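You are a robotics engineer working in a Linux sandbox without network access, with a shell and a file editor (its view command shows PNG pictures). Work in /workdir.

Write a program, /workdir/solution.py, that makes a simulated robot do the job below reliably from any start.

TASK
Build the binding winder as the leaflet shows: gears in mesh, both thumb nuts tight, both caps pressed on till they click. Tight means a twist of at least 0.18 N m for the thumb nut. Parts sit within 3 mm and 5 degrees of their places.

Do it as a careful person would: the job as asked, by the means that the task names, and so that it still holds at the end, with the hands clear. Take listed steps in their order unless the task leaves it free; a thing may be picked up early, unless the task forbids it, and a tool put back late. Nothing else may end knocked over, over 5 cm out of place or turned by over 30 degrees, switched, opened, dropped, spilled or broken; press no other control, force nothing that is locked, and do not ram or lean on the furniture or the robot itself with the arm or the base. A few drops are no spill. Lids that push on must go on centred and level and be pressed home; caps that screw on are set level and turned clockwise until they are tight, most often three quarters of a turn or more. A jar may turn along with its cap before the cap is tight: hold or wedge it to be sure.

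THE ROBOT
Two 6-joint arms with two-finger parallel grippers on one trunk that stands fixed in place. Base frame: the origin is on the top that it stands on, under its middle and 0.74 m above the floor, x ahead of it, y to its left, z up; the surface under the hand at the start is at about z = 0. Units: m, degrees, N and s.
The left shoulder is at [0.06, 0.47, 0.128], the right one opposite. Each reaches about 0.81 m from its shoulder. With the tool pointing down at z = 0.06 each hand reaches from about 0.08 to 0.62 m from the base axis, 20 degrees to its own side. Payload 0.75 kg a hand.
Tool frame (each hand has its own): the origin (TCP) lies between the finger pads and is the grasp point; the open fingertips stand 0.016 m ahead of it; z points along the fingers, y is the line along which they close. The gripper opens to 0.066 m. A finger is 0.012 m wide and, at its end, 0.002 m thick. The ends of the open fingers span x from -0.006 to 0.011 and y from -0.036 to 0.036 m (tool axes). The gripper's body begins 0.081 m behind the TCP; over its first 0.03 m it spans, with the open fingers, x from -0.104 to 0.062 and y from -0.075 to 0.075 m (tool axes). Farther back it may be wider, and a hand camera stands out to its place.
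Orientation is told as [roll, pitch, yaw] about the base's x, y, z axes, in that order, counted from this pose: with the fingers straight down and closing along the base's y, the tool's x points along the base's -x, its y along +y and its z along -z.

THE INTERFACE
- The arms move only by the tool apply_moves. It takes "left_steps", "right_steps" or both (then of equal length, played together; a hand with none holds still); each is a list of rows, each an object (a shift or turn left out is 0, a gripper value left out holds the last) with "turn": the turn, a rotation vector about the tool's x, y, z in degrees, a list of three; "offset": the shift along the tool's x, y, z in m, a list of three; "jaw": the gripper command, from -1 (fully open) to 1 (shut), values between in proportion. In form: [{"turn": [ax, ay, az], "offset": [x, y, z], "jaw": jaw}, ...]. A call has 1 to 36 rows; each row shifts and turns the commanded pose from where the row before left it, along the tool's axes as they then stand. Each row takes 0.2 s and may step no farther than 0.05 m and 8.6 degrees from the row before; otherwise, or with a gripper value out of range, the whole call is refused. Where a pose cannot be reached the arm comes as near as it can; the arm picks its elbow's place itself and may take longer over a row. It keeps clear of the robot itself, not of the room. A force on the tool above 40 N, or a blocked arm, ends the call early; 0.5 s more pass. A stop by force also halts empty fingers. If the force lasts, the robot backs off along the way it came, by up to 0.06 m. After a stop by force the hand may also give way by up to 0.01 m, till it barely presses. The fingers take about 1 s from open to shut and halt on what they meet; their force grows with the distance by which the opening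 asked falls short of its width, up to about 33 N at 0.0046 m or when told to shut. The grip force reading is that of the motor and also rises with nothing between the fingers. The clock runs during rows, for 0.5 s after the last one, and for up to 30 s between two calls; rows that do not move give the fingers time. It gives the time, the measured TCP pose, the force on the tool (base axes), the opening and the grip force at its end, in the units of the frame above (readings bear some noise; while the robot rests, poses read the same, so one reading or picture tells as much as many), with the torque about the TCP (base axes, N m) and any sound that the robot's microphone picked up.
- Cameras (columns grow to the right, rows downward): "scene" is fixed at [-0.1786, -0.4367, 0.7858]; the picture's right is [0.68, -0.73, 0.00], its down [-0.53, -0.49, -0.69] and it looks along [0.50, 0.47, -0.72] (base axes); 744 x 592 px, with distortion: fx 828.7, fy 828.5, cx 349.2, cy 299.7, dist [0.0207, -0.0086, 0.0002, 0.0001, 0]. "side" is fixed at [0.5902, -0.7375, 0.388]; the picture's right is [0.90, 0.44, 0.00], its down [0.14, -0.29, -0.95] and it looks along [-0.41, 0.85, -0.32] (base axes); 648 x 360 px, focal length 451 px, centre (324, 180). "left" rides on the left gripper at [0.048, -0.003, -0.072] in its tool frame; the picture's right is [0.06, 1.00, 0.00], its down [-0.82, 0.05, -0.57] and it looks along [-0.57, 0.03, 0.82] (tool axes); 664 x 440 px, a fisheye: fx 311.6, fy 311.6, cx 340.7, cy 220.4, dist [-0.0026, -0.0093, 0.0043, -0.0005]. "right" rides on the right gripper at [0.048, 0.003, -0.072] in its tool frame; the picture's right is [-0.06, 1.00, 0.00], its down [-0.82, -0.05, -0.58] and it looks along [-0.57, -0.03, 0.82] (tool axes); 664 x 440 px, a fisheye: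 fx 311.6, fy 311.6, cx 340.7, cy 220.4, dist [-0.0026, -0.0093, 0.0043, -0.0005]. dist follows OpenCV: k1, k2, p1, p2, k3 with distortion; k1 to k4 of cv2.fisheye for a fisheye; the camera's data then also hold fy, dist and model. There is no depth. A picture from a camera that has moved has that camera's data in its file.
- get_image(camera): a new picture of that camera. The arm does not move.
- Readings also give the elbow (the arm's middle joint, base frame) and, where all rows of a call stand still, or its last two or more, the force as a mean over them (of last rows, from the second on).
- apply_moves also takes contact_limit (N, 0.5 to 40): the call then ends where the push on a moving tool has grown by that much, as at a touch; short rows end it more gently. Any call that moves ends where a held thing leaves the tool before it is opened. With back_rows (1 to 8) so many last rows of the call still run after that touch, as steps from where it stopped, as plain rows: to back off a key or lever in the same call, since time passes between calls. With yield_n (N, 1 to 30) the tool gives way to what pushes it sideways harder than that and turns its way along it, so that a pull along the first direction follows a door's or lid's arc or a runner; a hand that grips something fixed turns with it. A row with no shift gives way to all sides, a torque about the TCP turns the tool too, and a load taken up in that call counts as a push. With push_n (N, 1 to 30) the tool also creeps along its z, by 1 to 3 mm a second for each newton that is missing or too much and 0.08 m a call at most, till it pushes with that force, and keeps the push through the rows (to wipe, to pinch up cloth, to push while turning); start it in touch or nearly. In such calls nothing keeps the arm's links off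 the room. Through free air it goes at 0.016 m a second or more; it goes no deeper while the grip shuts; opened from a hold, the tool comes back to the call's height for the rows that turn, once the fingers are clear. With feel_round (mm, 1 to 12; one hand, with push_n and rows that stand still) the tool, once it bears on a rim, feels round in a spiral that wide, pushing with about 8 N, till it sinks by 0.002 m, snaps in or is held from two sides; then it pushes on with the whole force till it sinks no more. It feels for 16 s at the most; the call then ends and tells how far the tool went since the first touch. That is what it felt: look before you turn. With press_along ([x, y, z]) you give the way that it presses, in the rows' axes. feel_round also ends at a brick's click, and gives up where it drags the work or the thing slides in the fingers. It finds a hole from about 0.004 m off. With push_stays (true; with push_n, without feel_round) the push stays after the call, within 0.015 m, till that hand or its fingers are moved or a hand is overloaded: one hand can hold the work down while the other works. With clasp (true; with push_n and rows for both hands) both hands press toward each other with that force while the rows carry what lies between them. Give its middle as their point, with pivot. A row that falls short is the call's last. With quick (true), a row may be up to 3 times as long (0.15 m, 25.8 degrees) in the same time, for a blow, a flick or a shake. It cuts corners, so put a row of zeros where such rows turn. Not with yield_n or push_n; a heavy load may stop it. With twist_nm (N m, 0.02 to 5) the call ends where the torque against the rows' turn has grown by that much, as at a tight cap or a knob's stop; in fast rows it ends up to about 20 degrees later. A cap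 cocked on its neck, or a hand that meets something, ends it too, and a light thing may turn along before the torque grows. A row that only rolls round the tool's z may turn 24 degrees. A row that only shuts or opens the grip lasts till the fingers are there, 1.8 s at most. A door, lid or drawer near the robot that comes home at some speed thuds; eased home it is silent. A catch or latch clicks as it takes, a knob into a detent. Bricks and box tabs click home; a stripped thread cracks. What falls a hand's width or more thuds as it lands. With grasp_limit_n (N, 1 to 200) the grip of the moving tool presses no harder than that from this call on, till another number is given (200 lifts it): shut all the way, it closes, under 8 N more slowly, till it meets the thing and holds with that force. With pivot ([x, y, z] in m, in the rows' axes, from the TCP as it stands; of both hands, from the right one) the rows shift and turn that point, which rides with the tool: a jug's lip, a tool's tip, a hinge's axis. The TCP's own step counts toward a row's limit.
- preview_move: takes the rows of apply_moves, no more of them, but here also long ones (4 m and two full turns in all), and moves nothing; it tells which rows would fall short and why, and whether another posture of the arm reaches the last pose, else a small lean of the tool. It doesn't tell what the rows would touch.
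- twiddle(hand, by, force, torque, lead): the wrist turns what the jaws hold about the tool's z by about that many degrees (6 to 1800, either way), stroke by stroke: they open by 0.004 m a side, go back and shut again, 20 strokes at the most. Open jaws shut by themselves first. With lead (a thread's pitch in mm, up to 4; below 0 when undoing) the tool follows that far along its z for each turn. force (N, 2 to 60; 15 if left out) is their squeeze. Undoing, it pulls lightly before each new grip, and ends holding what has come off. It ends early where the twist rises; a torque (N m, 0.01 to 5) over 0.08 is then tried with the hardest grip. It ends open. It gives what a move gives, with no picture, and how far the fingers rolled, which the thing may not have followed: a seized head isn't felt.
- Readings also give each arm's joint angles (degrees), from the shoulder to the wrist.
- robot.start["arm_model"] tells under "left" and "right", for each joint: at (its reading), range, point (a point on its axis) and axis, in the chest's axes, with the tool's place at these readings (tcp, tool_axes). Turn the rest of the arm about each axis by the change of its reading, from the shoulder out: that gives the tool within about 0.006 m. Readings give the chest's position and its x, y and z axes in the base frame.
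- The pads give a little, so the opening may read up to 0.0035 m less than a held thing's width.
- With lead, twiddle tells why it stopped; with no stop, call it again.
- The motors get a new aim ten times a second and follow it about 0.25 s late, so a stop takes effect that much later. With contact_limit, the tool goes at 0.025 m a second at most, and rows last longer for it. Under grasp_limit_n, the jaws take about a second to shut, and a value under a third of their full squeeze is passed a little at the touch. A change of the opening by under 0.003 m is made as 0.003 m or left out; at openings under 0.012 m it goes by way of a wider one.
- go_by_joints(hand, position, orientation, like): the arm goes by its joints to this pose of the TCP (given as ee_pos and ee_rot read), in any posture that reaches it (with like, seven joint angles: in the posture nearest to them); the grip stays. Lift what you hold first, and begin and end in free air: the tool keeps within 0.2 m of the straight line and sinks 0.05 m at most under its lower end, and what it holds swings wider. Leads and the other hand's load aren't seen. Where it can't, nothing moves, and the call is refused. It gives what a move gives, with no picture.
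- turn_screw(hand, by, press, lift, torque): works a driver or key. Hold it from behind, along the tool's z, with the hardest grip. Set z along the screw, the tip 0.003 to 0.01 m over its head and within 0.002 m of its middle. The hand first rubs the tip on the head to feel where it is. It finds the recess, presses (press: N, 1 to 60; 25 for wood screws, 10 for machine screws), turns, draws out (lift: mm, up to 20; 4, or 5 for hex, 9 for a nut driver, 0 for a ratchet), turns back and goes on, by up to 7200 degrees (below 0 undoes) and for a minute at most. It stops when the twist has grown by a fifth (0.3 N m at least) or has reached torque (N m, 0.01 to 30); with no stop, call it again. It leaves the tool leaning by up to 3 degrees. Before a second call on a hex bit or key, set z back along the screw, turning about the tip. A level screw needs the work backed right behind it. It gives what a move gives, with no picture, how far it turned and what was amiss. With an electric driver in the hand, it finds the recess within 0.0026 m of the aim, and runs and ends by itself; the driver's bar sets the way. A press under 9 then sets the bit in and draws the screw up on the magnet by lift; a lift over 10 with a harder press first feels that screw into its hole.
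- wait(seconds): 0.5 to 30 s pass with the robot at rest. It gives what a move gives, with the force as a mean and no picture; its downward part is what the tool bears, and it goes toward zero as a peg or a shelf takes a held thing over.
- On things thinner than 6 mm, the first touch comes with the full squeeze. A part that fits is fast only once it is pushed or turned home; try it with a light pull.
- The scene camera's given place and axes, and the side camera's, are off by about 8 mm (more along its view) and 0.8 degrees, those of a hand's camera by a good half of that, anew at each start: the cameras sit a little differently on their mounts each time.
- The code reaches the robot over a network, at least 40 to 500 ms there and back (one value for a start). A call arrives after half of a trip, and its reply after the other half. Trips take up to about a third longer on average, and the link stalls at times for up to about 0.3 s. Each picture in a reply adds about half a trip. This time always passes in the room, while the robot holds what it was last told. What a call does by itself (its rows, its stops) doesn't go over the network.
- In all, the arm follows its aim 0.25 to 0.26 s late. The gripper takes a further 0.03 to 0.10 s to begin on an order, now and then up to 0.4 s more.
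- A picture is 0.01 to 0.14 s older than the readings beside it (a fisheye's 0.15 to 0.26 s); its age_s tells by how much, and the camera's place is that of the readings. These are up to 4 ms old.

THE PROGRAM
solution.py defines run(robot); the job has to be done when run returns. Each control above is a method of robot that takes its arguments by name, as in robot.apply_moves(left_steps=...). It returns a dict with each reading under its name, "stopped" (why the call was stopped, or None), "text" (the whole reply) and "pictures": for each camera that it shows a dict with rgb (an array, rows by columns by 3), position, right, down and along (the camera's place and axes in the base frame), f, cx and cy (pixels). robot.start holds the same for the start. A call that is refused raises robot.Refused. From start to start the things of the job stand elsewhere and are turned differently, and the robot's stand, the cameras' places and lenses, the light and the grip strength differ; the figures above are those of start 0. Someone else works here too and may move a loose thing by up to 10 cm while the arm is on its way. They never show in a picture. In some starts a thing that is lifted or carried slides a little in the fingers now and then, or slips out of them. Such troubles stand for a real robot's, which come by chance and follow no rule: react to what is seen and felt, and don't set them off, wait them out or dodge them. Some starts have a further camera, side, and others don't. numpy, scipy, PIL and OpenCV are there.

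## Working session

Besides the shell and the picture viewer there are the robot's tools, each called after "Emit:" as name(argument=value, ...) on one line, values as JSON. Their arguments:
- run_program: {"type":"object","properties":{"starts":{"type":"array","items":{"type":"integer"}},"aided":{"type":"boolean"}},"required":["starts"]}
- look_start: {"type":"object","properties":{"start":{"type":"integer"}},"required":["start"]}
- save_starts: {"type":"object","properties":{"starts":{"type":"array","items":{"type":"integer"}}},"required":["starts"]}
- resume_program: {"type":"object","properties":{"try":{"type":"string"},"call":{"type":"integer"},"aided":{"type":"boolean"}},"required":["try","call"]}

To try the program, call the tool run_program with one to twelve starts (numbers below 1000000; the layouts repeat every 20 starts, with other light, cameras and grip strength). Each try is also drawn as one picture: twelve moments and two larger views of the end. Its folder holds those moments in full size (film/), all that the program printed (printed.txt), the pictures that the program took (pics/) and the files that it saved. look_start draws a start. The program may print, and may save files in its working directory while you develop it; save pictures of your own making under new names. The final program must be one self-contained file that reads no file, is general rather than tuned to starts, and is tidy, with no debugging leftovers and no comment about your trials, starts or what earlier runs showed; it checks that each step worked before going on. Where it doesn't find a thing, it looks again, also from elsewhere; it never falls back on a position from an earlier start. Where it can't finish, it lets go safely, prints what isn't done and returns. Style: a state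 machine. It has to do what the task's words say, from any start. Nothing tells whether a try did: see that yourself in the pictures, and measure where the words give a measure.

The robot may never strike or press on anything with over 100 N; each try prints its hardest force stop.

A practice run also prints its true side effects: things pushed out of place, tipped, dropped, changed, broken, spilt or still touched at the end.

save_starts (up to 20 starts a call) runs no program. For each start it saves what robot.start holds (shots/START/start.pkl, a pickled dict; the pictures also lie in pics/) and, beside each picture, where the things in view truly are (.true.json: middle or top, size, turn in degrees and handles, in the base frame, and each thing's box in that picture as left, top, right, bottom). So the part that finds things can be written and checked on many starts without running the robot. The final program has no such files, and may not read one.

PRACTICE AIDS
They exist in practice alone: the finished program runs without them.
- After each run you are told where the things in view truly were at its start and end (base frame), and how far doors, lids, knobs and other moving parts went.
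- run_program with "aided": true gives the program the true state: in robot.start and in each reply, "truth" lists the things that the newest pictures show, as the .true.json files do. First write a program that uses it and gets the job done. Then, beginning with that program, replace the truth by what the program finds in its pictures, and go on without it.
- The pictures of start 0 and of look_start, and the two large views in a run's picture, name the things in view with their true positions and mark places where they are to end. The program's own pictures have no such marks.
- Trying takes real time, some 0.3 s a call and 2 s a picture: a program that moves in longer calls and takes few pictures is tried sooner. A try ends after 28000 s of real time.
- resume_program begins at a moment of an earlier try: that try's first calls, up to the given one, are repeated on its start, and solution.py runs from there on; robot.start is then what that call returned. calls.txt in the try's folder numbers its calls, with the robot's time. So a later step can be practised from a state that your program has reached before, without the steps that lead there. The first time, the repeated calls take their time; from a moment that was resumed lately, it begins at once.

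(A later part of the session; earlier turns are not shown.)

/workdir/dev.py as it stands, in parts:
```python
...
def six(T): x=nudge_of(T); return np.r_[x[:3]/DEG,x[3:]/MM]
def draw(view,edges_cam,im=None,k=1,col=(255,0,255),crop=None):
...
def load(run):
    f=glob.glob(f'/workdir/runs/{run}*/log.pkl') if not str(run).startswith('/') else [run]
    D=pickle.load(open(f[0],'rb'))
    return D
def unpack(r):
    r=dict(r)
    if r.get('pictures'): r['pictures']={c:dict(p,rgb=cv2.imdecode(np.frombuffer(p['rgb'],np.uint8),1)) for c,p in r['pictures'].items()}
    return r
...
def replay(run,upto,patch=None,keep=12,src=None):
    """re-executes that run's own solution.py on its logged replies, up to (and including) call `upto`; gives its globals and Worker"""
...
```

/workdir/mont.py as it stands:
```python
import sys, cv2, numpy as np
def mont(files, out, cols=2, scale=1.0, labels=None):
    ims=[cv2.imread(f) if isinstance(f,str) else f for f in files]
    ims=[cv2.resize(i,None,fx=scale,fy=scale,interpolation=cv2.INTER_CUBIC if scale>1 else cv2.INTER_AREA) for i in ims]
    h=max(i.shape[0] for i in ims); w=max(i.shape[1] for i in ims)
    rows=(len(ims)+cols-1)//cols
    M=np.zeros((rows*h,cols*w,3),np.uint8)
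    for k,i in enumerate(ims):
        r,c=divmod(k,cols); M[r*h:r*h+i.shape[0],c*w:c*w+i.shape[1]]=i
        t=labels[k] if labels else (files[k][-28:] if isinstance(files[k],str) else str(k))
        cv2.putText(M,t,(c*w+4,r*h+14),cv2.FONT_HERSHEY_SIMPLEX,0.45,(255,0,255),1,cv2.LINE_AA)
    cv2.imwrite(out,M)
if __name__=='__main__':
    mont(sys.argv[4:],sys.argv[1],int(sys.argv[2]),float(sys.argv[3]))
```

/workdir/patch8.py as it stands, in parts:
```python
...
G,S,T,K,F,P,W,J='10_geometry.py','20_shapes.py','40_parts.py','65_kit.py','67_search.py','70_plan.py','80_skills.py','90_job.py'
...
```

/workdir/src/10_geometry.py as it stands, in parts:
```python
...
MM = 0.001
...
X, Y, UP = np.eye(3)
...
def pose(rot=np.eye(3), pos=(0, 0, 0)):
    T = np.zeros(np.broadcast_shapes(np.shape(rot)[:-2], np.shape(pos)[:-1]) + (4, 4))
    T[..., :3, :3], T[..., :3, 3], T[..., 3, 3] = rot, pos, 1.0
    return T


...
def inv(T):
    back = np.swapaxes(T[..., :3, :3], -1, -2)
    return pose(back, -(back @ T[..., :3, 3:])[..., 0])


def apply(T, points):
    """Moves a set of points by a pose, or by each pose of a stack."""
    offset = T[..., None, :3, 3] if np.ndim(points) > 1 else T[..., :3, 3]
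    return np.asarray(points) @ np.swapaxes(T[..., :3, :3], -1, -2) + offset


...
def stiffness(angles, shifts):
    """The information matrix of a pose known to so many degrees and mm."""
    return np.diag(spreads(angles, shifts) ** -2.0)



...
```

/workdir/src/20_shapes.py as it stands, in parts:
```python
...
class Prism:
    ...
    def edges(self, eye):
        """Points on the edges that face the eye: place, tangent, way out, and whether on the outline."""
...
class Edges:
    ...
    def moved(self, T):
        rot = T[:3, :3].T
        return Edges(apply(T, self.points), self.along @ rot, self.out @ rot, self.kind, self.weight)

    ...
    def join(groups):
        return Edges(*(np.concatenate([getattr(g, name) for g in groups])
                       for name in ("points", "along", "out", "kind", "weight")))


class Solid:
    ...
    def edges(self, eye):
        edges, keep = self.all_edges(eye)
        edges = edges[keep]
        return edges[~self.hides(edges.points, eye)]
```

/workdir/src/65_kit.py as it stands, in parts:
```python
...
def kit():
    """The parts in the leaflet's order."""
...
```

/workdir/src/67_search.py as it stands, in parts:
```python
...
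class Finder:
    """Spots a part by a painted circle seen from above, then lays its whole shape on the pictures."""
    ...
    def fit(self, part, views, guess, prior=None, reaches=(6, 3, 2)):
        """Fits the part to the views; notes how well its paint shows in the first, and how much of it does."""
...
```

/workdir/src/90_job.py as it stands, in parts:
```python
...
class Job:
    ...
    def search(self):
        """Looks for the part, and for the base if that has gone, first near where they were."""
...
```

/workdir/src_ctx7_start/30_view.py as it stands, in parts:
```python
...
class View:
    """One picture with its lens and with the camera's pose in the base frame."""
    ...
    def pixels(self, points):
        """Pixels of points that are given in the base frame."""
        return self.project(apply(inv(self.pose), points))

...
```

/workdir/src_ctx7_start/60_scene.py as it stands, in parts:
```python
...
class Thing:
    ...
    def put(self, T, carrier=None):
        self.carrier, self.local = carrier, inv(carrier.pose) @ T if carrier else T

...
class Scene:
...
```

```bash
cd /workdir; for d in runs/017_*; do echo $d; awk '/== pick crank cap/{f=1} /== choose/{f=0} f' $d/lines.txt | grep -E "held|gate|grip|seated|follow" | cut -c1-110 | head -9; done
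```

```text
runs/017_start46
runs/017_start47
441 follow 0.77 1.0 70 [ 0.   0.   0.  -0.2 -0.1 -0. ]
443 follow 0.70 1.0 70 [ 0.   0.   0.  -0.1 -0.1  0. ]
446 grip 17.9
448 held 0.65 0.72 p1.0 [-0.2  3.3  0. ] [-0.1  0.7  0.2]
450 held 0.67 0.62 p1.0 [-0.  0.  0.] [-0.   0.   0.1]
452 held 0.77 0.74 p1.0 [-0.   0.1  0. ] [0.1 0.1 0. ]
455 gate 6.9 [-0.4  0.3  0.1  1.2 -0.8  7.2] MISS
457 held 0.71 0.70 p1.0 [-0.  0.  0.] [ 0.1 -0.  -0.1]
470 gate 6.9 [-0.2  1.2 -1.2 -0.7 -0.6  3.1] PASS
runs/017_start48
455 follow 0.79 1.0 71 [ 0.   0.  -0.  -0.9  0.4  0.1]
457 follow 0.72 1.0 71 [-0.  -0.   0.  -0.2  0.2  0.3]
461 grip 17.9
463 held 0.62 0.67 p1.0 [-1.1  3.   0.3] [ 0.   0.4 -1.5]
465 held 0.74 0.71 p1.0 [-0.  0.  0.] [ 1.4  0.  -0.2]
467 held 0.75 0.63 p1.0 [ 0.  0. -0.] [ 0.  -0.2  0.1]
481 gate 6.9 [ 0.8 -0.7 -0.9  0.9 -1.2  8.7] MISS
483 held 0.74 0.69 p1.0 [ 0.  0. -0.] [-0.1  0.1  0.1]
488 gate 6.9 [ 0.4 -0.3 -0.6  0.9 -1.2  8.8] MISS
runs/017_start49
runs/017_start50
482 follow 0.87 1.0 70 [-0.   0.   0.  -0.2  0.1  0.2]
484 follow 0.87 1.0 70 [-0.   0.   0.  -0.1 -0.1  0.2]
486 grip 17.7
488 held 0.72 0.77 p1.0 [ 0.2  1.7 -0.1] [ 0.2  0.6 -1. ]
490 held 0.81 0.75 p1.0 [ 0.   0.1 -0. ] [-0.1  0.   0.1]
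492 held 0.70 0.68 p1.0 [ 0.  0. -0.] [ 0.1  0.  -0.1]
496 gate 6.9 [-0.6  0.5  0.  -0.7 -1.4  2.5] PASS
499 seated [-0.1  0.   0.   0.1 -0.4  1.4] True
runs/017_start51
506 follow 0.77 1.0 70 [-0.   0.   0.  -0.   0.   0.1]
508 follow 0.71 1.0 70 [-0.   0.   0.  -0.2 -0.2  0.2]
513 grip 18.1
515 held 0.60 0.76 p1.0 [-0.3  3.3  0. ] [-0.1 -0.5 -0. ]
517 held 0.78 0.76 p1.0 [-0.1  0.   0. ] [ 0.1  0.  -0. ]
519 held 0.70 0.73 p1.0 [-2.   0.8  0.1] [ 0.2  0.2 -0.1]
530 gate 6.9 [-0.  -0.6 -0.4 -1.1 -0.7  3.3] PASS
532 seated [ 0.  -0.7  0.1 -0.4  0.1  0.5] True
runs/017_start53
527 follow 0.77 1.0 70 [-0.   0.   0.  -0.2  0.   0.1]
529 follow 0.76 1.0 70 [-0.   0.  -0.  -0.3 -0.3  0.3]
531 grip 17.9
533 held 0.60 0.75 p1.0 [-1.1  3.  -0. ] [-0.6 -0.3 -0.1]
535 held 0.69 0.70 p1.0 [ 0.4 -6.9  0.1] [-0.  -0.  -0.8]
537 held 0.55 0.63 p1.0 [-1.   5.9 -0.3] [-0.5  0.1  1.7]
546 gate 6.9 [-0.6  0.1  0.6 -1.8 -1.2  2.6] PASS
550 seated [-0.3  0.3  0.4 -1.  -0.3 -0.1] True
runs/017_start54
417 follow 0.71 1.0 70 [-0.   0.   0.   0.  -0.1  0.1]
419 follow 0.74 1.0 69 [ 0.   0.   0.  -0.2 -0.2  0.2]
420 grip 18.0
422 held 0.62 0.75 p1.0 [-0.4  3.5 -0. ] [ 0.1  0.2 -3.1]
424 held 0.66 0.72 p1.0 [ 1.5 -6.7 -0.1] [ 0.  -0.2 -1.1]
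426 held 0.73 0.74 p1.0 [-1.5 -1.3 -0.1] [ 0.   0.2 -0.3]
440 gate 6.9 [-0.6 -0.4 -0.3 -0.3 -0.7  3.4] PASS
441 seated [-0.1 -0.4  0.2  0.3  0.5  1.8] True
runs/017_start55
429 follow 0.86 1.0 69 [-0.  -0.   0.   0.1 -0.4  0.1]
431 follow 0.83 1.0 69 [-0.  -0.   0.   0.  -0.3  0.2]
434 grip 18.0
436 held 0.72 0.77 p1.0 [-0.4 -3.8 -0. ] [-0.2  0.3 -1.2]
438 held 0.79 0.76 p1.0 [-0. -0. -0.] [-0.   0.2  0.1]
440 held 0.77 0.72 p1.0 [-0.  0. -0.] [ 0.  -0.1 -0.1]
448 gate 6.9 [-0.3 -0.4 -0.1  1.  -1.1  3. ] PASS
452 seated [-0.1 -0.1 -0.2  0.4 -0.9  1.5] True
runs/017_start56
441 follow 0.76 1.0 70 [-0.   0.   0.  -0.  -0.   0.1]
443 follow 0.74 1.0 70 [-0.   0.   0.  -0.2 -0.2  0.3]
446 grip 17.9
448 held 0.61 0.77 p1.0 [-0.3  2.4 -0. ] [-0.8  0.4 -0.6]
450 held 0.78 0.77 p1.0 [-0.1  0.   0. ] [ 0.  -0.1  0. ]
452 held 0.78 0.73 p1.0 [-0.1  0.   0. ] [-0.1 -0.1  0. ]
465 gate 6.9 [ 0.1  0.2 -0.1 -3.1 -3.1  7.5] MISS
467 held 0.76 0.79 p1.0 [-0.4  1.2  0. ] [ 0.7  0.1 -0.6]
474 gate 6.9 [ 0.7 -0.5  0.2  0.   0.7  8.3] MISS
runs/017_start57
516 follow 0.77 1.0 70 [-0.   0.   0.  -0.2  0.4  0.1]
518 follow 0.78 1.0 69 [-0.   0.   0.  -0.2 -0.3  0.3]
521 grip 17.9
523 held 0.61 0.75 p1.0 [-0.4  3.3  0. ] [0.5 0.6 0.3]
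525 held 0.78 0.75 p1.0 [-0.   0.1  0. ] [-0. -0.  0.]
527 held 0.78 0.76 p1.0 [-0.  0.  0.] [ 0.1 -0.  -0. ]
540 gate 6.9 [-0.2  0.4  0.2 -2.2 -0.3  8. ] MISS
542 held 0.76 0.73 p1.0 [-0.   0.1  0. ] [-0. -0.  0.]
555 gate 6.9 [ 1.5  0.7 -1.6 -1.3 -1.5  6.9] MISS
runs/017_start58
416 follow 0.76 1.0 70 [-0.   0.   0.  -0.2 -0.   0. ]
418 follow 0.74 1.0 70 [-0.  -0.   0.  -0.1 -0.2  0.2]
420 grip 17.9
422 held 0.37 0.76 p1.0 [0.3 2.6 0.1] [-0.9  0.1 -3. ]
424 held 0.72 0.72 p1.0 [-0.  0.  0.] [-0. -0.  0.]
426 held 0.71 0.76 p1.0 [-2.8  0.7  0.1] [ 0.1  0.3 -0. ]
440 gate 6.9 [-0.4  0.3  0.1 -1.3 -0.7  2.7] PASS
443 seated [-0.1 -0.1  0.1 -0.3  0.   0.7] True
```

```bash
cd /workdir; cat > t.py <<'EOF'
from dev import *
import re
for run in sorted(glob.glob('runs/017_*'))+['runs/019_start48','runs/019_start3','runs/019_start1','runs/019_start4']:
    L=open(run+'/lines.txt').read().split('\n')
    D=load('/workdir/'+run+'/log.pkl')
    for name in ('crank cap','reel cap'):
        on=False;out=[]
        for l in L:
            if '== pick '+name in l:on=True
            if '== choose' in l or '== finish' in l:on=False
            if on and ' held ' in l and len(out)<4:
                i=int(l.split()[0]);m=re.findall(r'\[(.*?)\]',l)
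                T=[t for t in D['log'][i][2].get('truth') or [] if name.split()[0] in t['name'] and 'cap' in t['name']]
                out.append('%.1f/%s'%(float(m[0].split()[1]),T[0]['tilt'] if T else None))
        print(run[5:],name,out)
    del D
EOF
python3 t.py 2>&1 | tail -40
```

```text
017_start46 crank cap []
017_start46 reel cap []
017_start47 crank cap ['3.3/1', '0.0/3', '0.1/3', '0.0/3']
017_start47 reel cap ['1.8/0', '0.0/3', '-4.6/3']
017_start48 crank cap ['3.0/0', '0.0/5', '0.0/5', '0.0/4']
017_start48 reel cap ['1.5/0', '-4.8/5', '-0.0/3', '-0.1/3']
017_start49 crank cap []
017_start49 reel cap []
017_start50 crank cap ['1.7/1', '0.1/2', '0.0/2']
017_start50 reel cap ['2.6/0', '-5.8/4', '-0.1/3']
017_start51 crank cap ['3.3/0', '0.0/4', '0.8/4']
017_start51 reel cap ['1.3/0', '-4.5/4', '-0.0/3']
017_start53 crank cap ['3.0/0', '-6.9/3', '5.9/4']
017_start53 reel cap ['7.1/0', '-9.6/7', '-0.8/3']
017_start54 crank cap ['3.5/0', '-6.7/4', '-1.3/3']
017_start54 reel cap ['1.7/0', '-4.9/4', '-0.1/3']
017_start55 crank cap ['-3.8/0', '-0.0/3', '0.0/4']
017_start55 reel cap ['2.5/0', '-5.1/3', '-0.1/3']
017_start56 crank cap ['2.4/0', '0.0/3', '0.0/3', '1.2/3']
017_start56 reel cap ['-3.6/0', '-0.0/4', '-0.0/4']
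017_start57 crank cap ['3.3/0', '0.1/4', '0.0/3', '0.1/3']
017_start57 reel cap ['-3.0/0', '-0.1/3', '0.9/4']
017_start58 crank cap ['2.6/0', '0.0/3', '0.7/3']
017_start58 reel cap ['3.4/1', '0.1/3', '1.0/3']
019_start48 crank cap ['3.6/0', '3.2/0', '0.0/4', '0.1/4']
019_start48 reel cap []
019_start3 crank cap ['4.0/0', '-20.5/0', '-12.2/21', '0.0/33']
019_start3 reel cap []
019_start1 crank cap []
019_start1 reel cap []
019_start4 crank cap ['3.9/0', '3.8/0', '0.1/4', '0.1/4']
019_start4 reel cap ['0.3/0', '-3.6/5', '-0.0/3']
```

```bash
cd /workdir; cat src/20_shapes.py; cat dv/rec.py dv/dbg.py
```

```text
# ---------------------------------------------------------------- shapes
# A thing is a stack of upright prisms. Their dimensions are given in mm.

class Prism:
    """An outline drawn up from z0 to z1, with rims rounded by `fillet`. `rims` names the edges that show: top, bottom
    and sides; a capital stands for one that shows only as a part of the outline."""

    def __init__(self, z0, z1, at=(0, 0), fillet=0.0, hole=False, rims="tbs"):
        self.z0, self.z1, self.fillet = z0 * MM, z1 * MM, fillet * MM
        self.at = np.array([at[0], at[1], 0.0]) * MM
        self.hole = hole
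        self.rims = rims.replace("s", "") if hole else rims

    def trace(self, starts, ends, counts):
        """Samples the straight sides of an anticlockwise outline."""
        points, normals = [], []
        for a, b, n in zip(starts, ends, counts):
            points.append(a + (b - a) * (np.arange(n)[:, None] + 0.5) / n)
            normals.append(np.tile(unit(np.array([b[1] - a[1], a[0] - b[0]])), (n, 1)))
        self.points = np.pad(np.vstack(points), ((0, 0), (0, 1))) + self.at
        self.normals = np.pad(np.vstack(normals), ((0, 0), (0, 1)))

    def upright_edges(self, eye):
        return np.zeros((0, 3)), np.zeros((0, 3))

    def inside(self, xy, slack):
        return self.outside(xy) < -slack

    def distance(self, points):
        aside = self.outside((points - self.at)[..., :2])
        above = np.maximum(points[..., 2] - self.z1, self.z0 - points[..., 2])
        return np.hypot(np.maximum(aside, 0), np.maximum(above, 0)) + np.minimum(np.maximum(aside, above), 0)

    def edges(self, eye):
        """Points on the edges that face the eye: place, tangent, way out, and whether on the outline."""
        out = []
        side = -self.normals if self.hole else self.normals
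        along = np.cross(UP, side)
        for rim, z, way in (("t", self.z1, 1.0), ("b", self.z0, -1.0)):
            if rim not in self.rims and rim.upper() not in self.rims:
                continue
            core = self.points - self.fillet * side + UP * (z - way * self.fillet)
            faces, end_on = dot(side, eye - core) > 0, way * (eye[2] - z) > 0
            grazing = unit(np.cross(along, eye - core))
            grazing *= np.sign(dot(grazing, side + way * UP))[:, None]
            outline = faces != end_on
            bulge = np.where(outline[:, None], grazing, (side + way * UP) * np.sqrt(0.5))
            keep = (end_on and rim in self.rims) | outline & (not self.hole)
            way_out = np.where(outline[:, None], grazing, side - way * UP)
            out.append((core + self.fillet * bulge, along, way_out, outline, keep))
        if "s" in self.rims:
            feet, way_out = self.upright_edges(eye)
            n = 6
            heights = np.linspace(self.z0 + self.fillet, self.z1 - self.fillet, n + 2)[1:-1]
            points = (feet[:, None] + heights[:, None] * UP).reshape(-1, 3)
            yes = np.ones(len(points), bool)
            out.append((points, np.tile(UP, (len(points), 1)), np.repeat(way_out, n, 0), yes, yes))
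        return out

    def crossed(self, points, eye):
        """Which of the points have this prism between them and the eye."""
        rise = eye[2] - points[:, 2]
        rise = np.where(np.abs(rise) < 1e-6, 1e-6, rise)
        slack = 0.25 * MM + 0.3 * self.fillet
        a = np.clip((self.z0 + slack - points[:, 2]) / rise, 0, 1)
        b = np.clip((self.z1 - slack - points[:, 2]) / rise, 0, 1)
        step = (eye - points)[:, :2]
        start = (points - self.at)[:, :2]
        nearest = -dot(start, step) / (dot(step, step) + 1e-12)
        low, high = np.minimum(a, b), np.maximum(a, b)
        gap = norm(start + np.clip(nearest, low, high)[:, None] * step)
        hit = (high > low) & (gap < self.reach - slack)
        if not isinstance(self, Disc) and hit.any():
            share = low[hit, None] + (high - low)[hit, None] * np.linspace(0, 1, 9)
            hit[hit] = self.inside(start[hit, None] + share[..., None] * step[hit, None], slack).any(1)
        return hit


class Disc(Prism):
    def __init__(self, diameter, z0, z1, count=None, **kw):
        super().__init__(z0, z1, **kw)
        self.reach = diameter * MM / 2
        angles = np.linspace(0, 2 * np.pi, count or int(np.clip(2 * diameter, 16, 72)), endpoint=False)
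        self.normals = np.c_[np.cos(angles), np.sin(angles), 0 * angles]
        self.points = self.at + self.reach * self.normals

    def outside(self, xy):
        return norm(xy) - self.reach

    def upright_edges(self, eye):
        away = (eye - self.at)[:2]
        spread = np.arccos(min(1.0, self.reach / (norm(away) + 1e-9)))
        angles = np.arctan2(away[1], away[0]) + np.array([-spread, spread])
        way_out = np.c_[np.cos(angles), np.sin(angles), 0 * angles]
        return self.at + self.reach * way_out, way_out


class Block(Prism):
    def __init__(self, length, width, z0, z1, counts=None, **kw):
        super().__init__(z0, z1, **kw)
        self.half = np.array([length, width]) * MM / 2
        self.reach = norm(self.half)
        self.corners = np.array([[-1, -1], [1, -1], [1, 1], [-1, 1]]) * self.half
        counts = counts or [int(np.clip(size / 2, 5, 70)) for size in (length, width)]
        self.trace(self.corners, np.roll(self.corners, -1, 0), list(counts) * 2)

    def outside(self, xy):
        beyond = np.abs(xy) - self.half
        return norm(np.maximum(beyond, 0)) + np.minimum(beyond.max(-1), 0)

    def upright_edges(self, eye):
        feet = np.pad(self.corners, ((0, 0), (0, 1)))
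        way_out = unit(np.cross(UP, eye - self.at - feet))
        return feet + self.at, way_out * np.sign(dot(way_out, feet))[:, None]


class Teeth(Prism):
    """A toothed wheel; `flank` holds radius and half width at a tooth's root, middle and tip."""

    def __init__(self, number, flank, z0, z1, **kw):
        super().__init__(z0, z1, **kw)
        self.pitch = 2 * np.pi / number
        self.flank = np.reshape(flank, (3, 2)) * MM
        self.reach = self.flank[2, 0]
        tooth = np.vstack([self.flank * (1, -1), self.flank[::-1]])
        corners = np.vstack([tooth @ turn(UP * self.pitch * k)[:2, :2].T for k in range(number)])
        self.trace(corners, np.roll(corners, -1, 0), [1] * len(corners))

    def outside(self, xy):
        return norm(xy) - self.reach

    def inside(self, xy, slack):
        angle, radius = wrap(np.arctan2(xy[..., 1], xy[..., 0]), self.pitch), norm(xy)
        width = np.interp(radius * np.cos(angle), *self.flank.T, left=1.0, right=0.0)
        return radius * np.abs(np.sin(angle)) < width - slack


class Edges:
    """Points on edges with their tangents, outward ways, kinds and weights."""
    STEP, LINE, DARK = 0, 1, 2

    def __init__(self, points, along, out, kind=0, weight=1.0):
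        self.points, self.along, self.out = points, along, out
        self.kind = np.broadcast_to(kind, len(points))
        self.weight = np.broadcast_to(weight, len(points))

    def __len__(self):
        return len(self.points)

    def __getitem__(self, keep):
        return Edges(self.points[keep], self.along[keep], self.out[keep], self.kind[keep], self.weight[keep])

    def moved(self, T):
        rot = T[:3, :3].T
        return Edges(apply(T, self.points), self.along @ rot, self.out @ rot, self.kind, self.weight)

    @staticmethod
    def join(groups):
        return Edges(*(np.concatenate([getattr(g, name) for g in groups])
                       for name in ("points", "along", "out", "kind", "weight")))


class Solid:
    def __init__(self, *prisms):
        self.prisms = prisms
        self.height = max(p.z1 for p in prisms)
        self.reach = max(norm(p.at) + p.reach for p in prisms)
        self.rims = np.vstack([p.points[::2] + UP * z for p in prisms for z in (p.z0, p.z1)])

    def distance(self, points):
        return np.min([prism.distance(points) for prism in self.prisms if not prism.hole], 0)

    def hides(self, points, eye):
        hidden = np.zeros(len(points), bool)
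        for prism in self.prisms:
            if not prism.hole:
                hidden |= prism.crossed(points, eye)
        return hidden

    def all_edges(self, eye):
        parts = [part for prism in self.prisms for part in prism.edges(eye)]
        points, along, out, outline, keep = (np.concatenate(column) for column in zip(*parts))
        return Edges(points, along, out, Edges.STEP, np.where(outline, 1.0, 0.6)), keep

    def edges(self, eye):
        edges, keep = self.all_edges(eye)
        edges = edges[keep]
        return edges[~self.hides(edges.points, eye)]



# ======== dev harness
import pickle, time, traceback
np.set_printoptions(precision=2, suppress=True, linewidth=200)
def six(T): x=nudge_of(T); return np.r_[x[:3]/DEG,x[3:]/MM]
def pack(r):
    r=dict(r)
    if r.get('pictures'): r['pictures']={c:dict(p,rgb=cv2.imencode('.png',p['rgb'])[1].tobytes()) for c,p in r['pictures'].items()}
    return r
class Rec:
    def __init__(s,robot):
        s._r=robot;s.start=robot.start;s.Refused=robot.Refused;s.log=[('start',{},pack(robot.start))];s.truth={};s.notes=[];s.t={}
        s.see(robot.start)
    def see(s,r):
        for t in r.get('truth') or []: s.truth[(t['name'],round(t['centre'][1],1) if t['name']=='thumb nut' and 0 else 0)]=t
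        if r.get('truth'): s.last_truth=r['truth']
    def __getattr__(s,name):
        f=getattr(s._r,name)
        def g(**kw):
            t=time.time();r=f(**kw);a=s.t.setdefault(name,[0,0.]);a[0]+=1;a[1]+=time.time()-t
            s.log.append((name,kw,pack(r)));s.see(r)
            if r.get('clock',0)>2300: raise Exception('TOO LONG')
            return r
        return g
    def save(s):
        pickle.dump(dict(log=s.log,notes=s.notes),open('log.pkl','wb'))
        print('calls',{k:(a,round(b)) for k,(a,b) in s.t.items()},'cpu %.0f'%time.process_time())
LINES=[]
def say(*w): LINES.append('%d '%(len(RR.log)-1)+' '.join(('%.1f'%x if isinstance(x,float) else str(np.round(x,1)) if isinstance(x,np.ndarray) else str(x)) for x in w))
def exp(R): Job(R).run()
def run(robot):
    global RR
    RR=R=Rec(robot)
    try: exp(R)
    except Exception: say(traceback.format_exc());print('CRASH',traceback.format_exc()[-300:])
    open('lines.txt','w').write('\n'.join(LINES));R.save()
```

```bash
cd /workdir; cat > t.py <<'EOF'
from dev import *
out=[]
def patch(G):
    fh=G['Finder'].follow_held
    def f(s,part,view):
        if 'cap' in part.name:
            i=len(G['RR'].log)-1
            out.append(dict(i=i,name=part.name,pose=view.pose,free=np.packbits(view.free),cast=view.cast,was=part.pose,hand=part.carrier.pose,poses=[t.pose for t in [s.scene.board]+s.scene.things]))
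        return fh(s,part,view)
    G['Finder'].follow_held=f
ALL=[]
for run in ('017_start57','017_start53','017_start54','017_start48'):
    t=time.time();out.clear()
    G,J,views,D=replay(run,9999,patch,keep=1)
    for c in out:c['pic']=D['log'][c['i']][2];c['run']=run
    ALL+=list(out);print(run,len(out),time.time()-t,flush=True);del G,J,D
pickle.dump(ALL,open('capheld.pkl','wb'))
EOF
timeout 570 python3 t.py 2>&1 | tail -12
```

```text
mount: the crank does not slip onto its place
The winder is built.
017_start57 12 54.62757349014282
survey: the board and the base were not seen well enough
The winder is built.
017_start53 6 45.77747845649719
The winder is built.
017_start54 6 47.49874782562256
mount: the left hand was stopped: stopped in row 20 (left hand): the held thing left the tool; the commanded pose is now the measured one
The winder is built.
017_start48 10 60.80000877380371
```

```bash
cd /workdir; cat > dv/caps.py <<'EOF'
from dev import *
ALL=pickle.load(open('capheld.pkl','rb'))
def setup(c):
    parts=kit();S=Scene(parts);S.mapped=True
    for t,T in zip([S.board]+S.things,c['poses']):t.put(T)
    v=View(next(iter(unpack(c['pic'])['pictures'].values())));v.pose,v.cast,v.oriented=c['pose'],c['cast'],True;v.free=np.unpackbits(c['free']).reshape(v.free.shape).astype(bool)
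    p=[q for q in parts if q.name==c['name']][0];p.put(c['was'])
    return S,p,v
EOF
cat dv/caps.py > t.py; cat >> t.py <<'EOF'
ims=[]
firsts=[c for k,c in enumerate(ALL) if k==0 or ALL[k-1]['name']!=c['name'] or ALL[k-1]['run']!=c['run']]
for c in firsts[:4]:
    S,p,v=setup(c);F=Finder(S)
    row=[]
    for prior,re in ((stiffness((0.4,0.4,3),(1.5,1.5,3)),(5,3,2)),(stiffness(4,3),(12,6,3,2))):
        f=F.fit(p,[v],c['was'],prior,re)
        print(c['run'],c['name'],'%.2f'%f.worth,six(inv(c['hand'])@f.pose@inv(inv(c['hand'])@c['was']))[:3],(f.pose-c['was'])[:3,3]/MM)
        im=draw(v,p.solid.edges(apply(inv(f.pose),v.pose[:3,3])).moved(inv(v.pose)@f.pose),None,3,(255,0,255))
        q=v.pixels(apply(f.pose,UP*6*MM)).astype(int)
        row.append(im[(q[1]-80)*3:(q[1]+80)*3,(q[0]-85)*3:(q[0]+85)*3])
    raw=cv2.resize((255*(v.rgb[...,::-1]/255)**0.6).astype(np.uint8),None,fx=3,fy=3,interpolation=cv2.INTER_CUBIC)[(q[1]-80)*3:(q[1]+80)*3,(q[0]-85)*3:(q[0]+85)*3]
    ims.append(np.hstack([raw]+row))
cv2.imwrite('o.png',np.vstack(ims[:3]))
EOF
python3 t.py
```

```text
017_start57 crank cap 0.54 [0.01 0.02 0.  ] [-0.7   0.11  0.26]
017_start57 crank cap 0.75 [-0.37  3.31  0.01] [-0.72  0.1  -0.31]
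017_start57 reel cap 0.49 [-0.01 -0.01  0.  ] [0.06 0.16 0.02]
017_start57 reel cap 0.71 [-0.73 -2.97 -0.  ] [0.24 0.14 0.12]
017_start53 crank cap 0.55 [-0.02  0.01 -0.  ] [0.8  0.03 0.41]
017_start53 crank cap 0.75 [-1.12  3.01 -0.01] [0.7  0.06 0.07]
017_start53 reel cap 0.48 [-0.01  0.01  0.  ] [-0.88 -0.03 -0.55]
017_start53 reel cap 0.72 [1.62 7.06 0.01] [-1.62  0.13 -0.31]
```

View /workdir/o.png

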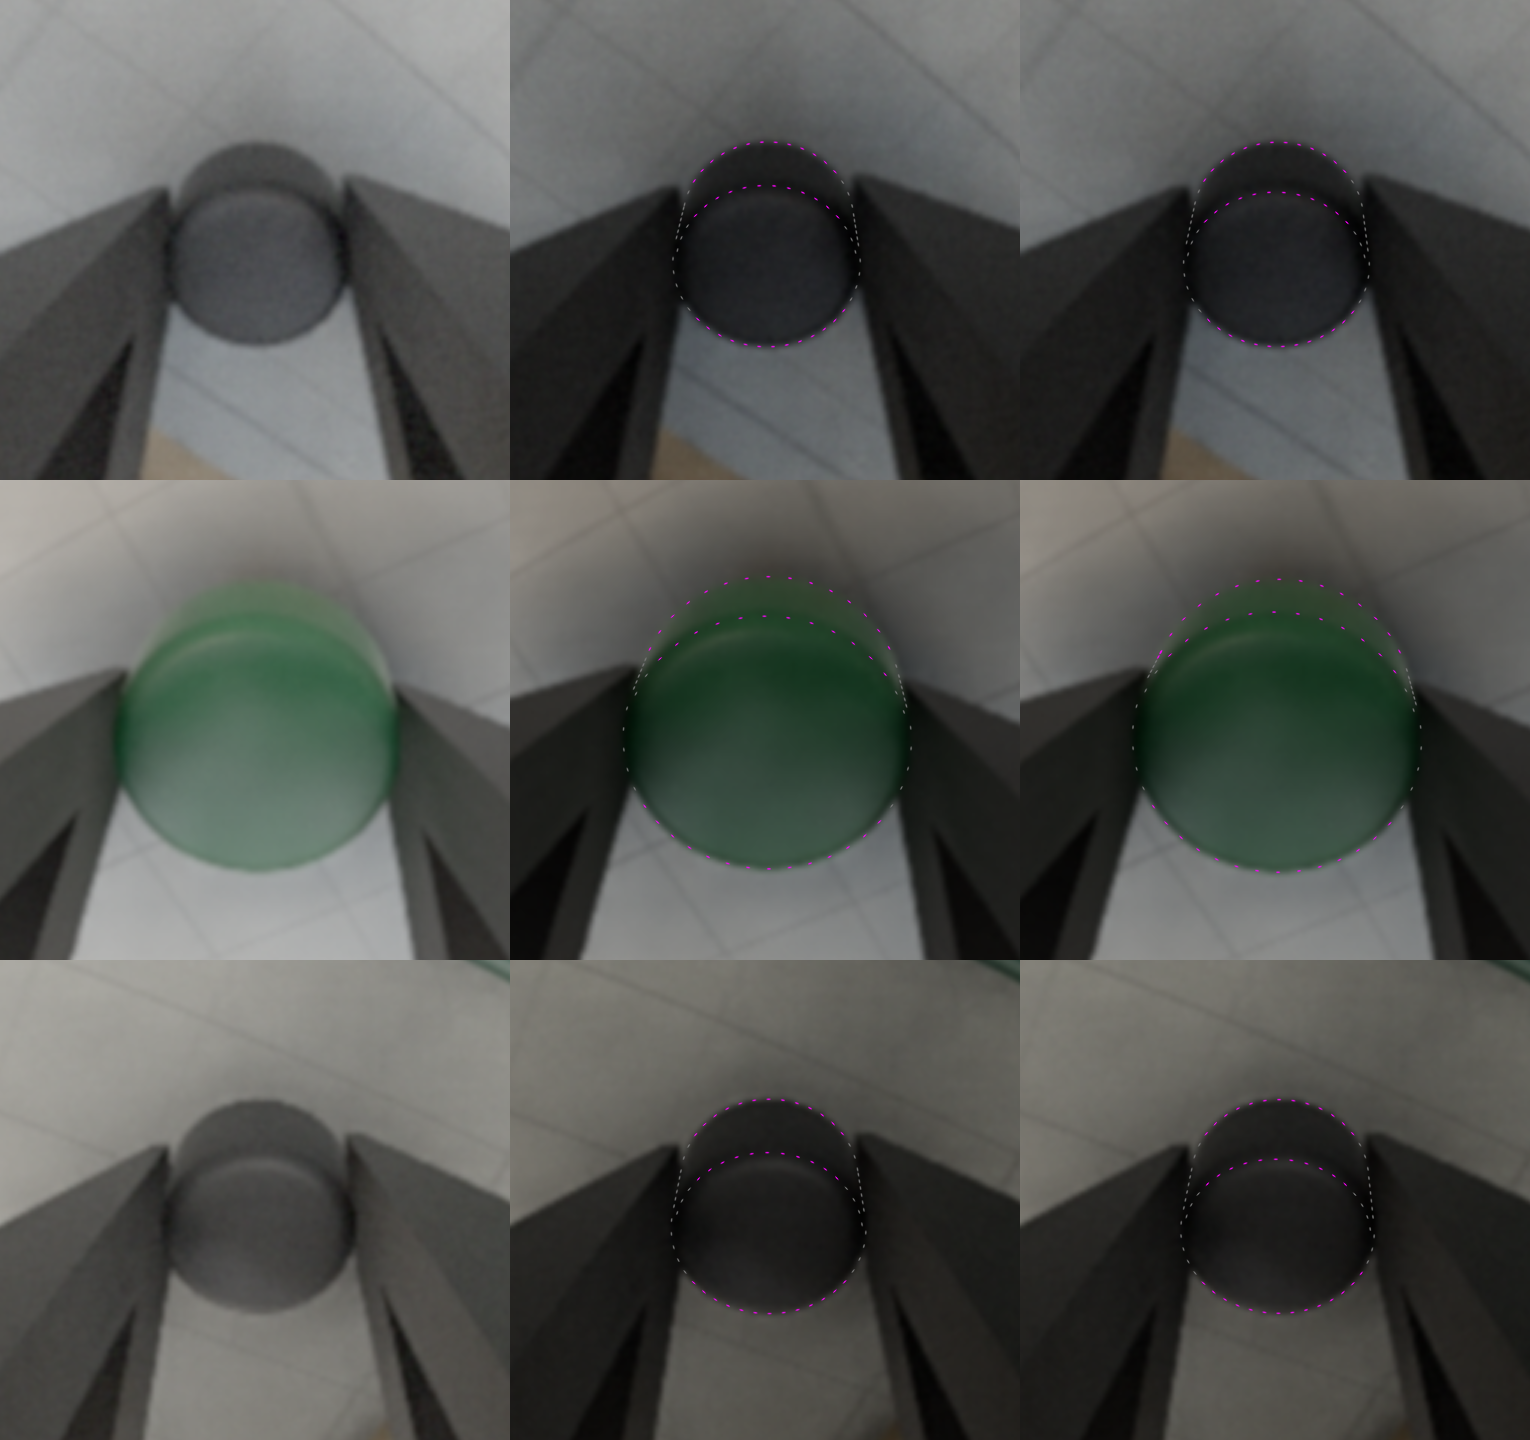

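```bash
cd /workdir; cat > t.py <<'EOF'
from dev import *
import re,collections
R=collections.defaultdict(list)
for run in sorted(glob.glob('runs/017_*')):
    L=open(run+'/lines.txt').read().split('\n')
    D=load('/workdir/'+run+'/log.pkl');name=None;last=None;first=False
    for l in L:
        m=re.search(r'== mount (.*) [\d.]+$',l)
        if m:name=m.group(1);first=True;miss=0
        if ' held ' in l:last=int(l.split()[0])
        if ' gate ' in l and first:
            first=False
            T=[t for t in D['log'][last][2].get('truth') or [] if all(w in t['name'] for w in name.split()) and (('cap' in t['name'])==('cap' in name))]
            T=sorted(T,key=lambda t:-t['centre'][2])
            R[name].append('%s%s'%(T[0]['tilt'] if T else None,'' if 'PASS' in l else 'x'))
    del D
for k,v in R.items():print(k,' '.join(v))
EOF
python3 t.py 2>&1 | tail -40
```

```text
large gear 0 0 0 0 0x 0 0 0 0x 0 0 0
middle gear 0 1 0 1x 0 1 1 0x 1 0x 0 1
small gear 0 0 1 0 0 0 0 0 0 0 0 0
bridge plate 0 0 0 0 0 0 1 0 0 0 0 0
thumb nut 2 3x 3 1x 1 3 0 0 2x 0x 0x 3 3x 4x 0 3 4 4 3 3 1 3 0 3x
reel 0 1 1 1 0 1 1 1 1 1 1 0
crank 1 1x 1x 1x 1x 1x 0 1x 1 1x 1x 1 1x 1 0
crank cap 3x 5x 2 4 4 3 4 3x 3x 3
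reel cap 3 3x 3 3 3 3 3 4 4 3
```

```bash
cd /workdir; cat > t.py <<'EOF'
import re,glob,numpy as np
for run in sorted(glob.glob('runs/01[57]_*')):
    L=open(run+'/lines.txt').read().split('\n');name=None;n=0
    for l in L:
        m=re.search(r'== (\w+) (.*) [\d.]+$',l)
        if m:name=m.group(2);st=m.group(1)
        if ' held ' in l:
            a,b=[np.array(x.split(),float) for x in re.findall(r'\[(.*?)\]',l)]
            if (np.abs(a).max()>2.5 and 'cap' not in name and 'nut' not in name) or np.abs(a).max()>7.5 or np.abs(b).max()>2.5: print(run[5:],st,name,l[:90])
EOF
python3 t.py 2>&1 | tail -40
```

```text
015_start41 pick thumb nut 190 held 0.36 0.69 p1.0 [ 0.   2.8 -0. ] [-1.2  0.6 -3.1]
015_start43 mount thumb nut 332 held 0.31 0.69 p1.0 [ 0.6  8.7 -0.4] [ 0.3 -0.1 -0.9]
015_start43 mount thumb nut 340 held 0.44 0.63 p0.6 [ 0.3  8.9 -0.2] [ 0.3 -0.1 -1.5]
015_start44 mount middle gear 63 held 0.88 0.83 p1.0 [ 0.8 -0.  -3.7] [ 0.   0.  -0.1]
015_start44 pick crank 404 held 0.36 0.44 0.58 p1.0 [ 1.  -2.   3.3] [ 2.8 -0.5  0.5]
015_start44 mount crank 407 held 0.61 0.76 p1.0 [-1.1  1.8  7.1] [-0.6  0.  -0.4]
Traceback (most recent call last):
  File "/workdir/t.py", line 8, in <module>
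    a,b=[np.array(x.split(),float) for x in re.findall(r'\[(.*?)\]',l)]
    ^^^
ValueError: not enough values to unpack (expected 2, got 0)
```

```bash
cd /workdir; sed -i "s/if ' held ' in l:/if re.match(r'\\\\d+ held ',l):/" t.py; python3 t.py 2>&1 | tail -40
```

```text
015_start41 pick thumb nut 190 held 0.36 0.69 p1.0 [ 0.   2.8 -0. ] [-1.2  0.6 -3.1]
015_start43 mount thumb nut 332 held 0.31 0.69 p1.0 [ 0.6  8.7 -0.4] [ 0.3 -0.1 -0.9]
015_start43 mount thumb nut 340 held 0.44 0.63 p0.6 [ 0.3  8.9 -0.2] [ 0.3 -0.1 -1.5]
015_start44 mount middle gear 63 held 0.88 0.83 p1.0 [ 0.8 -0.  -3.7] [ 0.   0.  -0.1]
015_start44 pick crank 404 held 0.36 0.44 0.58 p1.0 [ 1.  -2.   3.3] [ 2.8 -0.5  0.5]
015_start44 mount crank 407 held 0.61 0.76 p1.0 [-1.1  1.8  7.1] [-0.6  0.  -0.4]
015_start52 pick crank 382 held 0.38 0.74 p1.0 [0.3 0.  3.4] [ 2.7  0.7 -0.2]
017_start46 mount large gear 62 held 0.86 0.81 p1.0 [-1.1 -2.9 -2.9] [-1.2  0.2  0.6]
017_start47 pick bridge plate 115 held 0.70 0.85 p0.9 [-0.5 -0.3  0.2] [-0.7  0.2 -2.6]
017_start48 pick crank 412 held 0.54 0.80 p1.0 [-1.6 -1.6 -1.7] [-1.1  0.4  2.9]
017_start50 mount middle gear 92 held 0.50 0.40 0.87 p0.6 [0.2 0.1 0.2] [ 0.2 -0.1  6.5]
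017_start53 mount thumb nut 319 held 0.41 0.72 p1.0 [-1.8 -0.5  0.1] [-0.1  0.2  4.1]
017_start53 mount reel cap 565 held 0.64 0.71 p1.0 [-1.4 -9.6 -0.1] [-0.6 -0.  -0. ]
017_start54 pick crank cap 422 held 0.62 0.75 p1.0 [-0.4  3.5 -0. ] [ 0.1  0.2 -3.1]
017_start55 pick thumb nut 255 held 0.54 0.74 p1.0 [ 3.8  0.5 -0. ] [-1.8 -1.1 -2.9]
017_start57 mount crank 378 held 0.75 0.69 p1.0 [-0.2 -4.3  0.6] [-0.4  0.1  0.1]
017_start58 pick crank cap 422 held 0.37 0.76 p1.0 [0.3 2.6 0.1] [-0.9  0.1 -3. ]
```

```bash
cd /workdir; cat src/60_scene.py; sed -n 1,166p src/10_geometry.py | grep -n "def \|class "
```

```text
# ---------------------------------------------------------------- what stands where

class Thing:
    """Something with a known shape. Its pose is kept in the frame of what carries it: a hand, the base or the world."""

    def __init__(self, name, solid, lookalikes=(), telltale=None):
        """At the turns in `lookalikes` it looks the same but for the solid `telltale`."""
        self.name, self.solid = name, solid
        self.lookalikes, self.telltale = lookalikes, telltale
        self.carrier = self.local = self.last_seen = None

    @property
    def pose(self):
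        return self.carrier.pose @ self.local if self.carrier else self.local

    def put(self, T, carrier=None):
        self.carrier, self.local = carrier, inv(carrier.pose) @ T if carrier else T

    def forget(self):
        if self.pose is not None:
            self.last_seen = self.pose
        self.carrier = self.local = None

    def edges(self, eye):
        T = self.pose
        return self.solid.edges(apply(inv(T), eye)).moved(T)


def blobs(mask, least):
    """The outlines of a mask's patches, the largest first."""
    outlines = cv2.findContours(np.uint8(mask), cv2.RETR_EXTERNAL, cv2.CHAIN_APPROX_NONE)[0]
    return [outline[:, 0] for outline in sorted(outlines, key=cv2.contourArea, reverse=True)
            if cv2.contourArea(outline) >= least]


class Scene:
    def __init__(self, parts=()):
        self.board, self.base = Thing("board", BOARD), Thing("base", BASE, (0, np.pi), Solid(*BASE.prisms[3:5]))
        self.leaflet, self.sticks = Thing("leaflet", LEAFLET), Thing("sticks", STICKS)
        self.things = [self.base, self.leaflet, self.sticks, *parts]
        self.random = np.random.default_rng(0)
        self.mapped = self.base_lost = False

    def known(self, *but):
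        return [thing for thing in self.things if thing.pose is not None and thing not in but]

    def clearance(self, points, *but):
        """How far the nearest of these points stays from the table, the robot's trunk and all that is known."""
        points = points.reshape(-1, 3)
        nearest = min(points[:, 2].min(), norm(points[:, :2]).min() - TRUNK_RADIUS)
        for thing in (self.board, *self.known(*but)):
            local = apply(inv(thing.pose), points)
            near = (norm(local[:, :2]) < thing.solid.reach + nearest) & (local[:, 2] < thing.solid.height + nearest)
            if near.any():
                nearest = min(nearest, thing.solid.distance(local[near]).min())
        return nearest

    def unhidden(self, points, eye, *but):
        seen = np.ones(len(points), bool)
        for thing in self.known(*but):
            back = inv(thing.pose)
            seen &= ~thing.solid.hides(apply(back, points), apply(back, eye))
        return seen

    def outlines(self, eye):
        edges = Edges.join([self.base.edges(eye), self.board.edges(eye)])
        return edges[self.unhidden(edges.points, eye)]

    def board_marks(self, eye):
        grid = GRID.moved(self.board.pose)
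        edges = Edges.join([self.board.edges(eye), grid[norm(grid.points - eye) < 1.5 * eye[2] + 0.06]])
        return edges[self.unhidden(edges.points, eye)]

    def in_sight(self, thing, T, feature=None):
        """A source of the edges, in its own frame, that a thing or one of its features would show at this pose."""
        def source(eye):
            edges = (feature or thing.solid).edges(eye)
            return edges[self.unhidden(apply(T, edges.points), apply(T, eye), thing)]
        return source

    def spot_base(self, view):
        """The base's pose as this view alone would have it, found by its colour and size."""
        red, green, blue = np.moveaxis(view.rgb, 2, 0)
        for outline in blobs(view.free & (green > 1.2 * red + 4) & (green > 0.9 * blue), 2000)[:3]:
            middle, sides, angle = cv2.minAreaRect(np.float32(view.on_level(outline, 25 * MM)[:, :2]))
            if not (0.22 < max(sides) < 0.36 and 0.07 < min(sides) < 0.14):
                continue
            yaw = angle * DEG + np.pi / 2 * (sides[0] > sides[1])
            fits = [Fit([(view, view.pose, BASE.edges)], upright((*middle, BOARD.height), yaw + flip),
                        stiffness(5, 30), (20, 10, 5, 2)) for flip in (0, np.pi)]
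            fit = max(fits, key=lambda fit: fit.share)
            if fit.share > 0.55 and fit.count > 120:
                return fit.pose
        return None

    def spot_board(self, view):
        """Takes the world's frame from a first view of the base and of the board under it."""
        spotted = self.spot_base(view)
        if spotted is None:
            return False
        self.base.put(upright((*spotted[:2, 3], BOARD.height), yaw_of(spotted)))
        view.pose = self.base.pose @ inv(spotted) @ view.pose
        around = upright((*spotted[:2, 3], 0), wrap(yaw_of(spotted), np.pi))
        offsets = lattice(span(110, 4), span(230, 4), (0,)) * MM
        guesses = around @ shift(offsets[np.argsort(norm(offsets))])
        rims = BOARD.edges(apply(inv(around), view.pose[:3, 3]))
        for index in np.argsort(-view.match(rims, inv(view.pose) @ guesses, 2.5))[:12:2]:
            self.board.put(guesses[index])
            fit = Fit([(view, view.pose, self.board.edges)], np.eye(4), stiffness((1, 1, 3), 10), (12, 6, 3))
            fit = Fit([(view, view.pose, self.board_marks)], fit.pose, stiffness(1, 10), (3, 2))
            if self.convincing(fit):
                found = fit.pose @ self.board.pose
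                self.board.put(upright((*found[:2, 3], 0), yaw_of(found)))
                return True
        self.base.forget()
        self.board.forget()
        return False

    def complete(self, arms, views):
        """Moves the world's frame to the robot's foot, slides the board by whole cells of its grid to where the views
        show its rims, and finds the leaflet that leans behind it."""
        foot = np.mean([arm.calibration.x[6:12] for arm in arms], 0)
        change = inv(upright((foot[3], foot[4], 0), foot[2]))
        for arm in arms:
            arm.calibration.rebase(change)
        for view in views:
            view.pose = change @ view.pose
        for thing in (self.board, self.base):
            thing.put(change @ thing.pose)
        cells = lattice(span(60, 20), span(60, 20), (0,)) * MM
        board = self.likeliest(BOARD, self.board.pose @ shift(cells[np.argsort(norm(cells))]), views)
        self.board.put(board)
        lean = shift(X * (BOARD.prisms[0].half[0] + 13 * MM)) @ spin(Y, -LEAFLET_SLOPE)
        places = lattice(span(12, 4) + 4, span(80, 2), (0,)) * MM
        seen = self.likeliest(LEAFLET, board @ shift(places[np.argsort(norm(places))]) @ lean, views)
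        self.leaflet.put(board @ shift(Y * (inv(board) @ seen)[1, 3]) @ lean)
        say("board", board[:2, 3] / MM, "leaflet", self.leaflet.pose[:2, 3] / MM)
        self.mapped = True

    @staticmethod
    def likeliest(solid, guesses, views):
        scores = [view.match(solid.edges(apply(inv(guesses[0]), view.pose[:3, 3])), inv(view.pose) @ guesses, 2)
                  for view in views]
        return guesses[np.argmax(np.sum(scores, 0))]

    def orient(self, arm, view):
        """Corrects the view's pose by the board, and lets the arm learn from it."""
        if self.board.pose is None and not self.spot_board(view):
            return False
        carry = adjoint(arm.tool)
        doubt = carry @ arm.calibration.doubt(arm.q) @ carry.T
        for guess, reaches, covariance in self.guesses(view, doubt):
            prior = np.linalg.inv(covariance)
            start = Fit([(view, np.eye(4), self.outlines)], guess, prior, reaches).pose if reaches else guess
            fit = Fit([(view, np.eye(4), self.board_marks)], start, prior, (4, 2), centre=guess)
            if self.convincing(fit):
                view.pose, view.oriented = inv(fit.pose), True
                tool = view.pose @ inv(arm.mount)
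                carry = adjoint(inv(tool))
                seen = fit.information - prior + stiffness(10, 100)
                arm.calibration.learn(arm.q, tool, 2 * carry @ np.linalg.inv(seen) @ carry.T)
                arm.calibration.pin(arm.q, tool)
                grey = np.median(view.sample(view.rgb, view.pixels(fit.edges.points)), 0)
                arm.cast = view.cast = grey / grey[1]
                return True
        return False

    def guesses(self, view, doubt):
        """Poses of the world in the camera's frame to start from, how far to search, and how unsure they are."""
        expected = inv(view.pose)
        draws = expected @ nudge(self.random.multivariate_normal(np.zeros(6), doubt, 400))
        blur = np.std(view.project(apply(draws, view.on_level(view.centre, BOARD.height))), 0).max()
        if blur < 3:
            yield expected, (), doubt
        if blur < 12:
            yield expected, (12, 6), doubt
        spotted = self.spot_base(view)
        if spotted is not None:
            flip = spin(UP, np.pi * (spotted[:3, 0] @ self.base.pose[:3, 0] < 0))
            yield expected @ spotted @ flip @ inv(self.base.pose), (8, 4), np.linalg.inv(stiffness(3, 20))
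        edges = self.outlines(view.pose[:3, 3])
        edges = edges[view.within(view.free, view.pixels(edges.points))]
        if len(edges) > 20:
            draws[0] = expected
            for index in np.argsort(-view.match(edges, draws, 4))[:3]:
                yield draws[index], (16, 8, 4), 2 * doubt

    def convincing(self, fit):
        """Whether the grid's lines were found in both directions."""
        lines = fit.edges.kind == Edges.LINE
        lengthwise = np.abs(fit.edges.along @ self.board.pose[:3, 1]) > 0.7
        return all(fit.hits[chosen].sum() > 0.25 * chosen.sum() + 8 for chosen in (lines & lengthwise, lines & ~lengthwise))

    def track_base(self, view):
        """Keeps the base's place up to date, for it slides when it is pushed."""
        base = self.base.pose

        def source(eye):
            eye = apply(base, eye)
            groups = [(thing, thing.edges(eye)) for thing in self.things if self.base in (thing, thing.carrier)]
            return Edges.join([edges[self.unhidden(edges.points, eye, thing)] for thing, edges in groups]).moved(inv(base))
        prior = stiffness((0.01, 0.01, 0.4), (0.8, 0.8, 0.01))
        fit = Fit([(view, view.pose, source)], base, prior, (4, 2))
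        if fit.count < 40:
            return
        fits = [Fit([(view, view.pose, source)], base, prior / 9, (14, 7, 3, 2))]
        if max(fit.share, fits[0].share) < 0.7:
            offsets = lattice(span(4, 1), span(14, 2), span(14, 2), (0,))
            offsets = offsets[np.argsort(norm(offsets))]
            guesses = base @ upright(offsets[:, 1:] * MM, offsets[:, 0] * DEG)
            guess = guesses[np.argmax(view.match(fit.edges[::2], inv(view.pose) @ guesses, 2))]
            fits.append(Fit([(view, view.pose, source)], guess, prior / 9, (6, 3, 2)))
        fit = max([fit] + [other for other in fits if other.share > fit.share + 0.05], key=lambda fit: fit.share)
        found = fit.pose if fit.share > 0.5 else None
        if found is None and self.mapped and (self.base_lost or fit.count > 100 and fit.share < 0.35):
            found = self.spot_base(view)
            self.base_lost = found is None
        if found is not None:
            found = upright((*found[:2, 3], BOARD.height), yaw_of(base) + wrap(yaw_of(found) - yaw_of(base), np.pi))
            moved = norm(apply(found, BASE.prisms[0].points) - apply(base, BASE.prisms[0].points)).max()
            if moved > 2.5 * MM or BASE.distance(apply(inv(base), view.pose[:3, 3])) < 0.16 or not self.mapped:
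                self.base.put(found)
            self.base_lost = False
        say("  base %.2f" % fit.share, fit.count, nudge_of(inv(base) @ self.base.pose)[2:5] / spreads(1, 1)[2:5], view.oriented) if self.mapped and (fit.share < 0.65 or not view.oriented or norm((base - self.base.pose)[:3, 3]) > 0.5 * MM) else 0
14:class Trouble(Exception):
18:class Stopped(Trouble):
25:def pose(rot=np.eye(3), pos=(0, 0, 0)):
31:def shift(pos):
35:def inv(T):
40:def apply(T, points):
46:def turn(vector):
53:def turn_of(rot):
57:def spin(axis, angle):
61:def nudge(x):
66:def nudge_of(T):
70:def adjoint(T):
76:def between(A, B, share):
82:def eased(steps):
89:def upright(pos=(0, 0, 0), yaw=0.0):
93:def frame(axes, pos):
99:def yaw_of(T):
103:def tilt_of(T):
107:def fallen(T):
111:def footing(T):
116:def wrap(angle, period=2 * np.pi):
120:def norm(v):
124:def unit(v):
128:def dot(a, b):
132:def angle_about(axis, a, b):
137:def lattice(*axes):
141:def span(half, step):
147:def circle(radius, count=16):
151:def ramp(value, zero, one):
155:def spreads(angles, shifts):
160:def stiffness(angles, shifts):
166:def say(*words): pass
```

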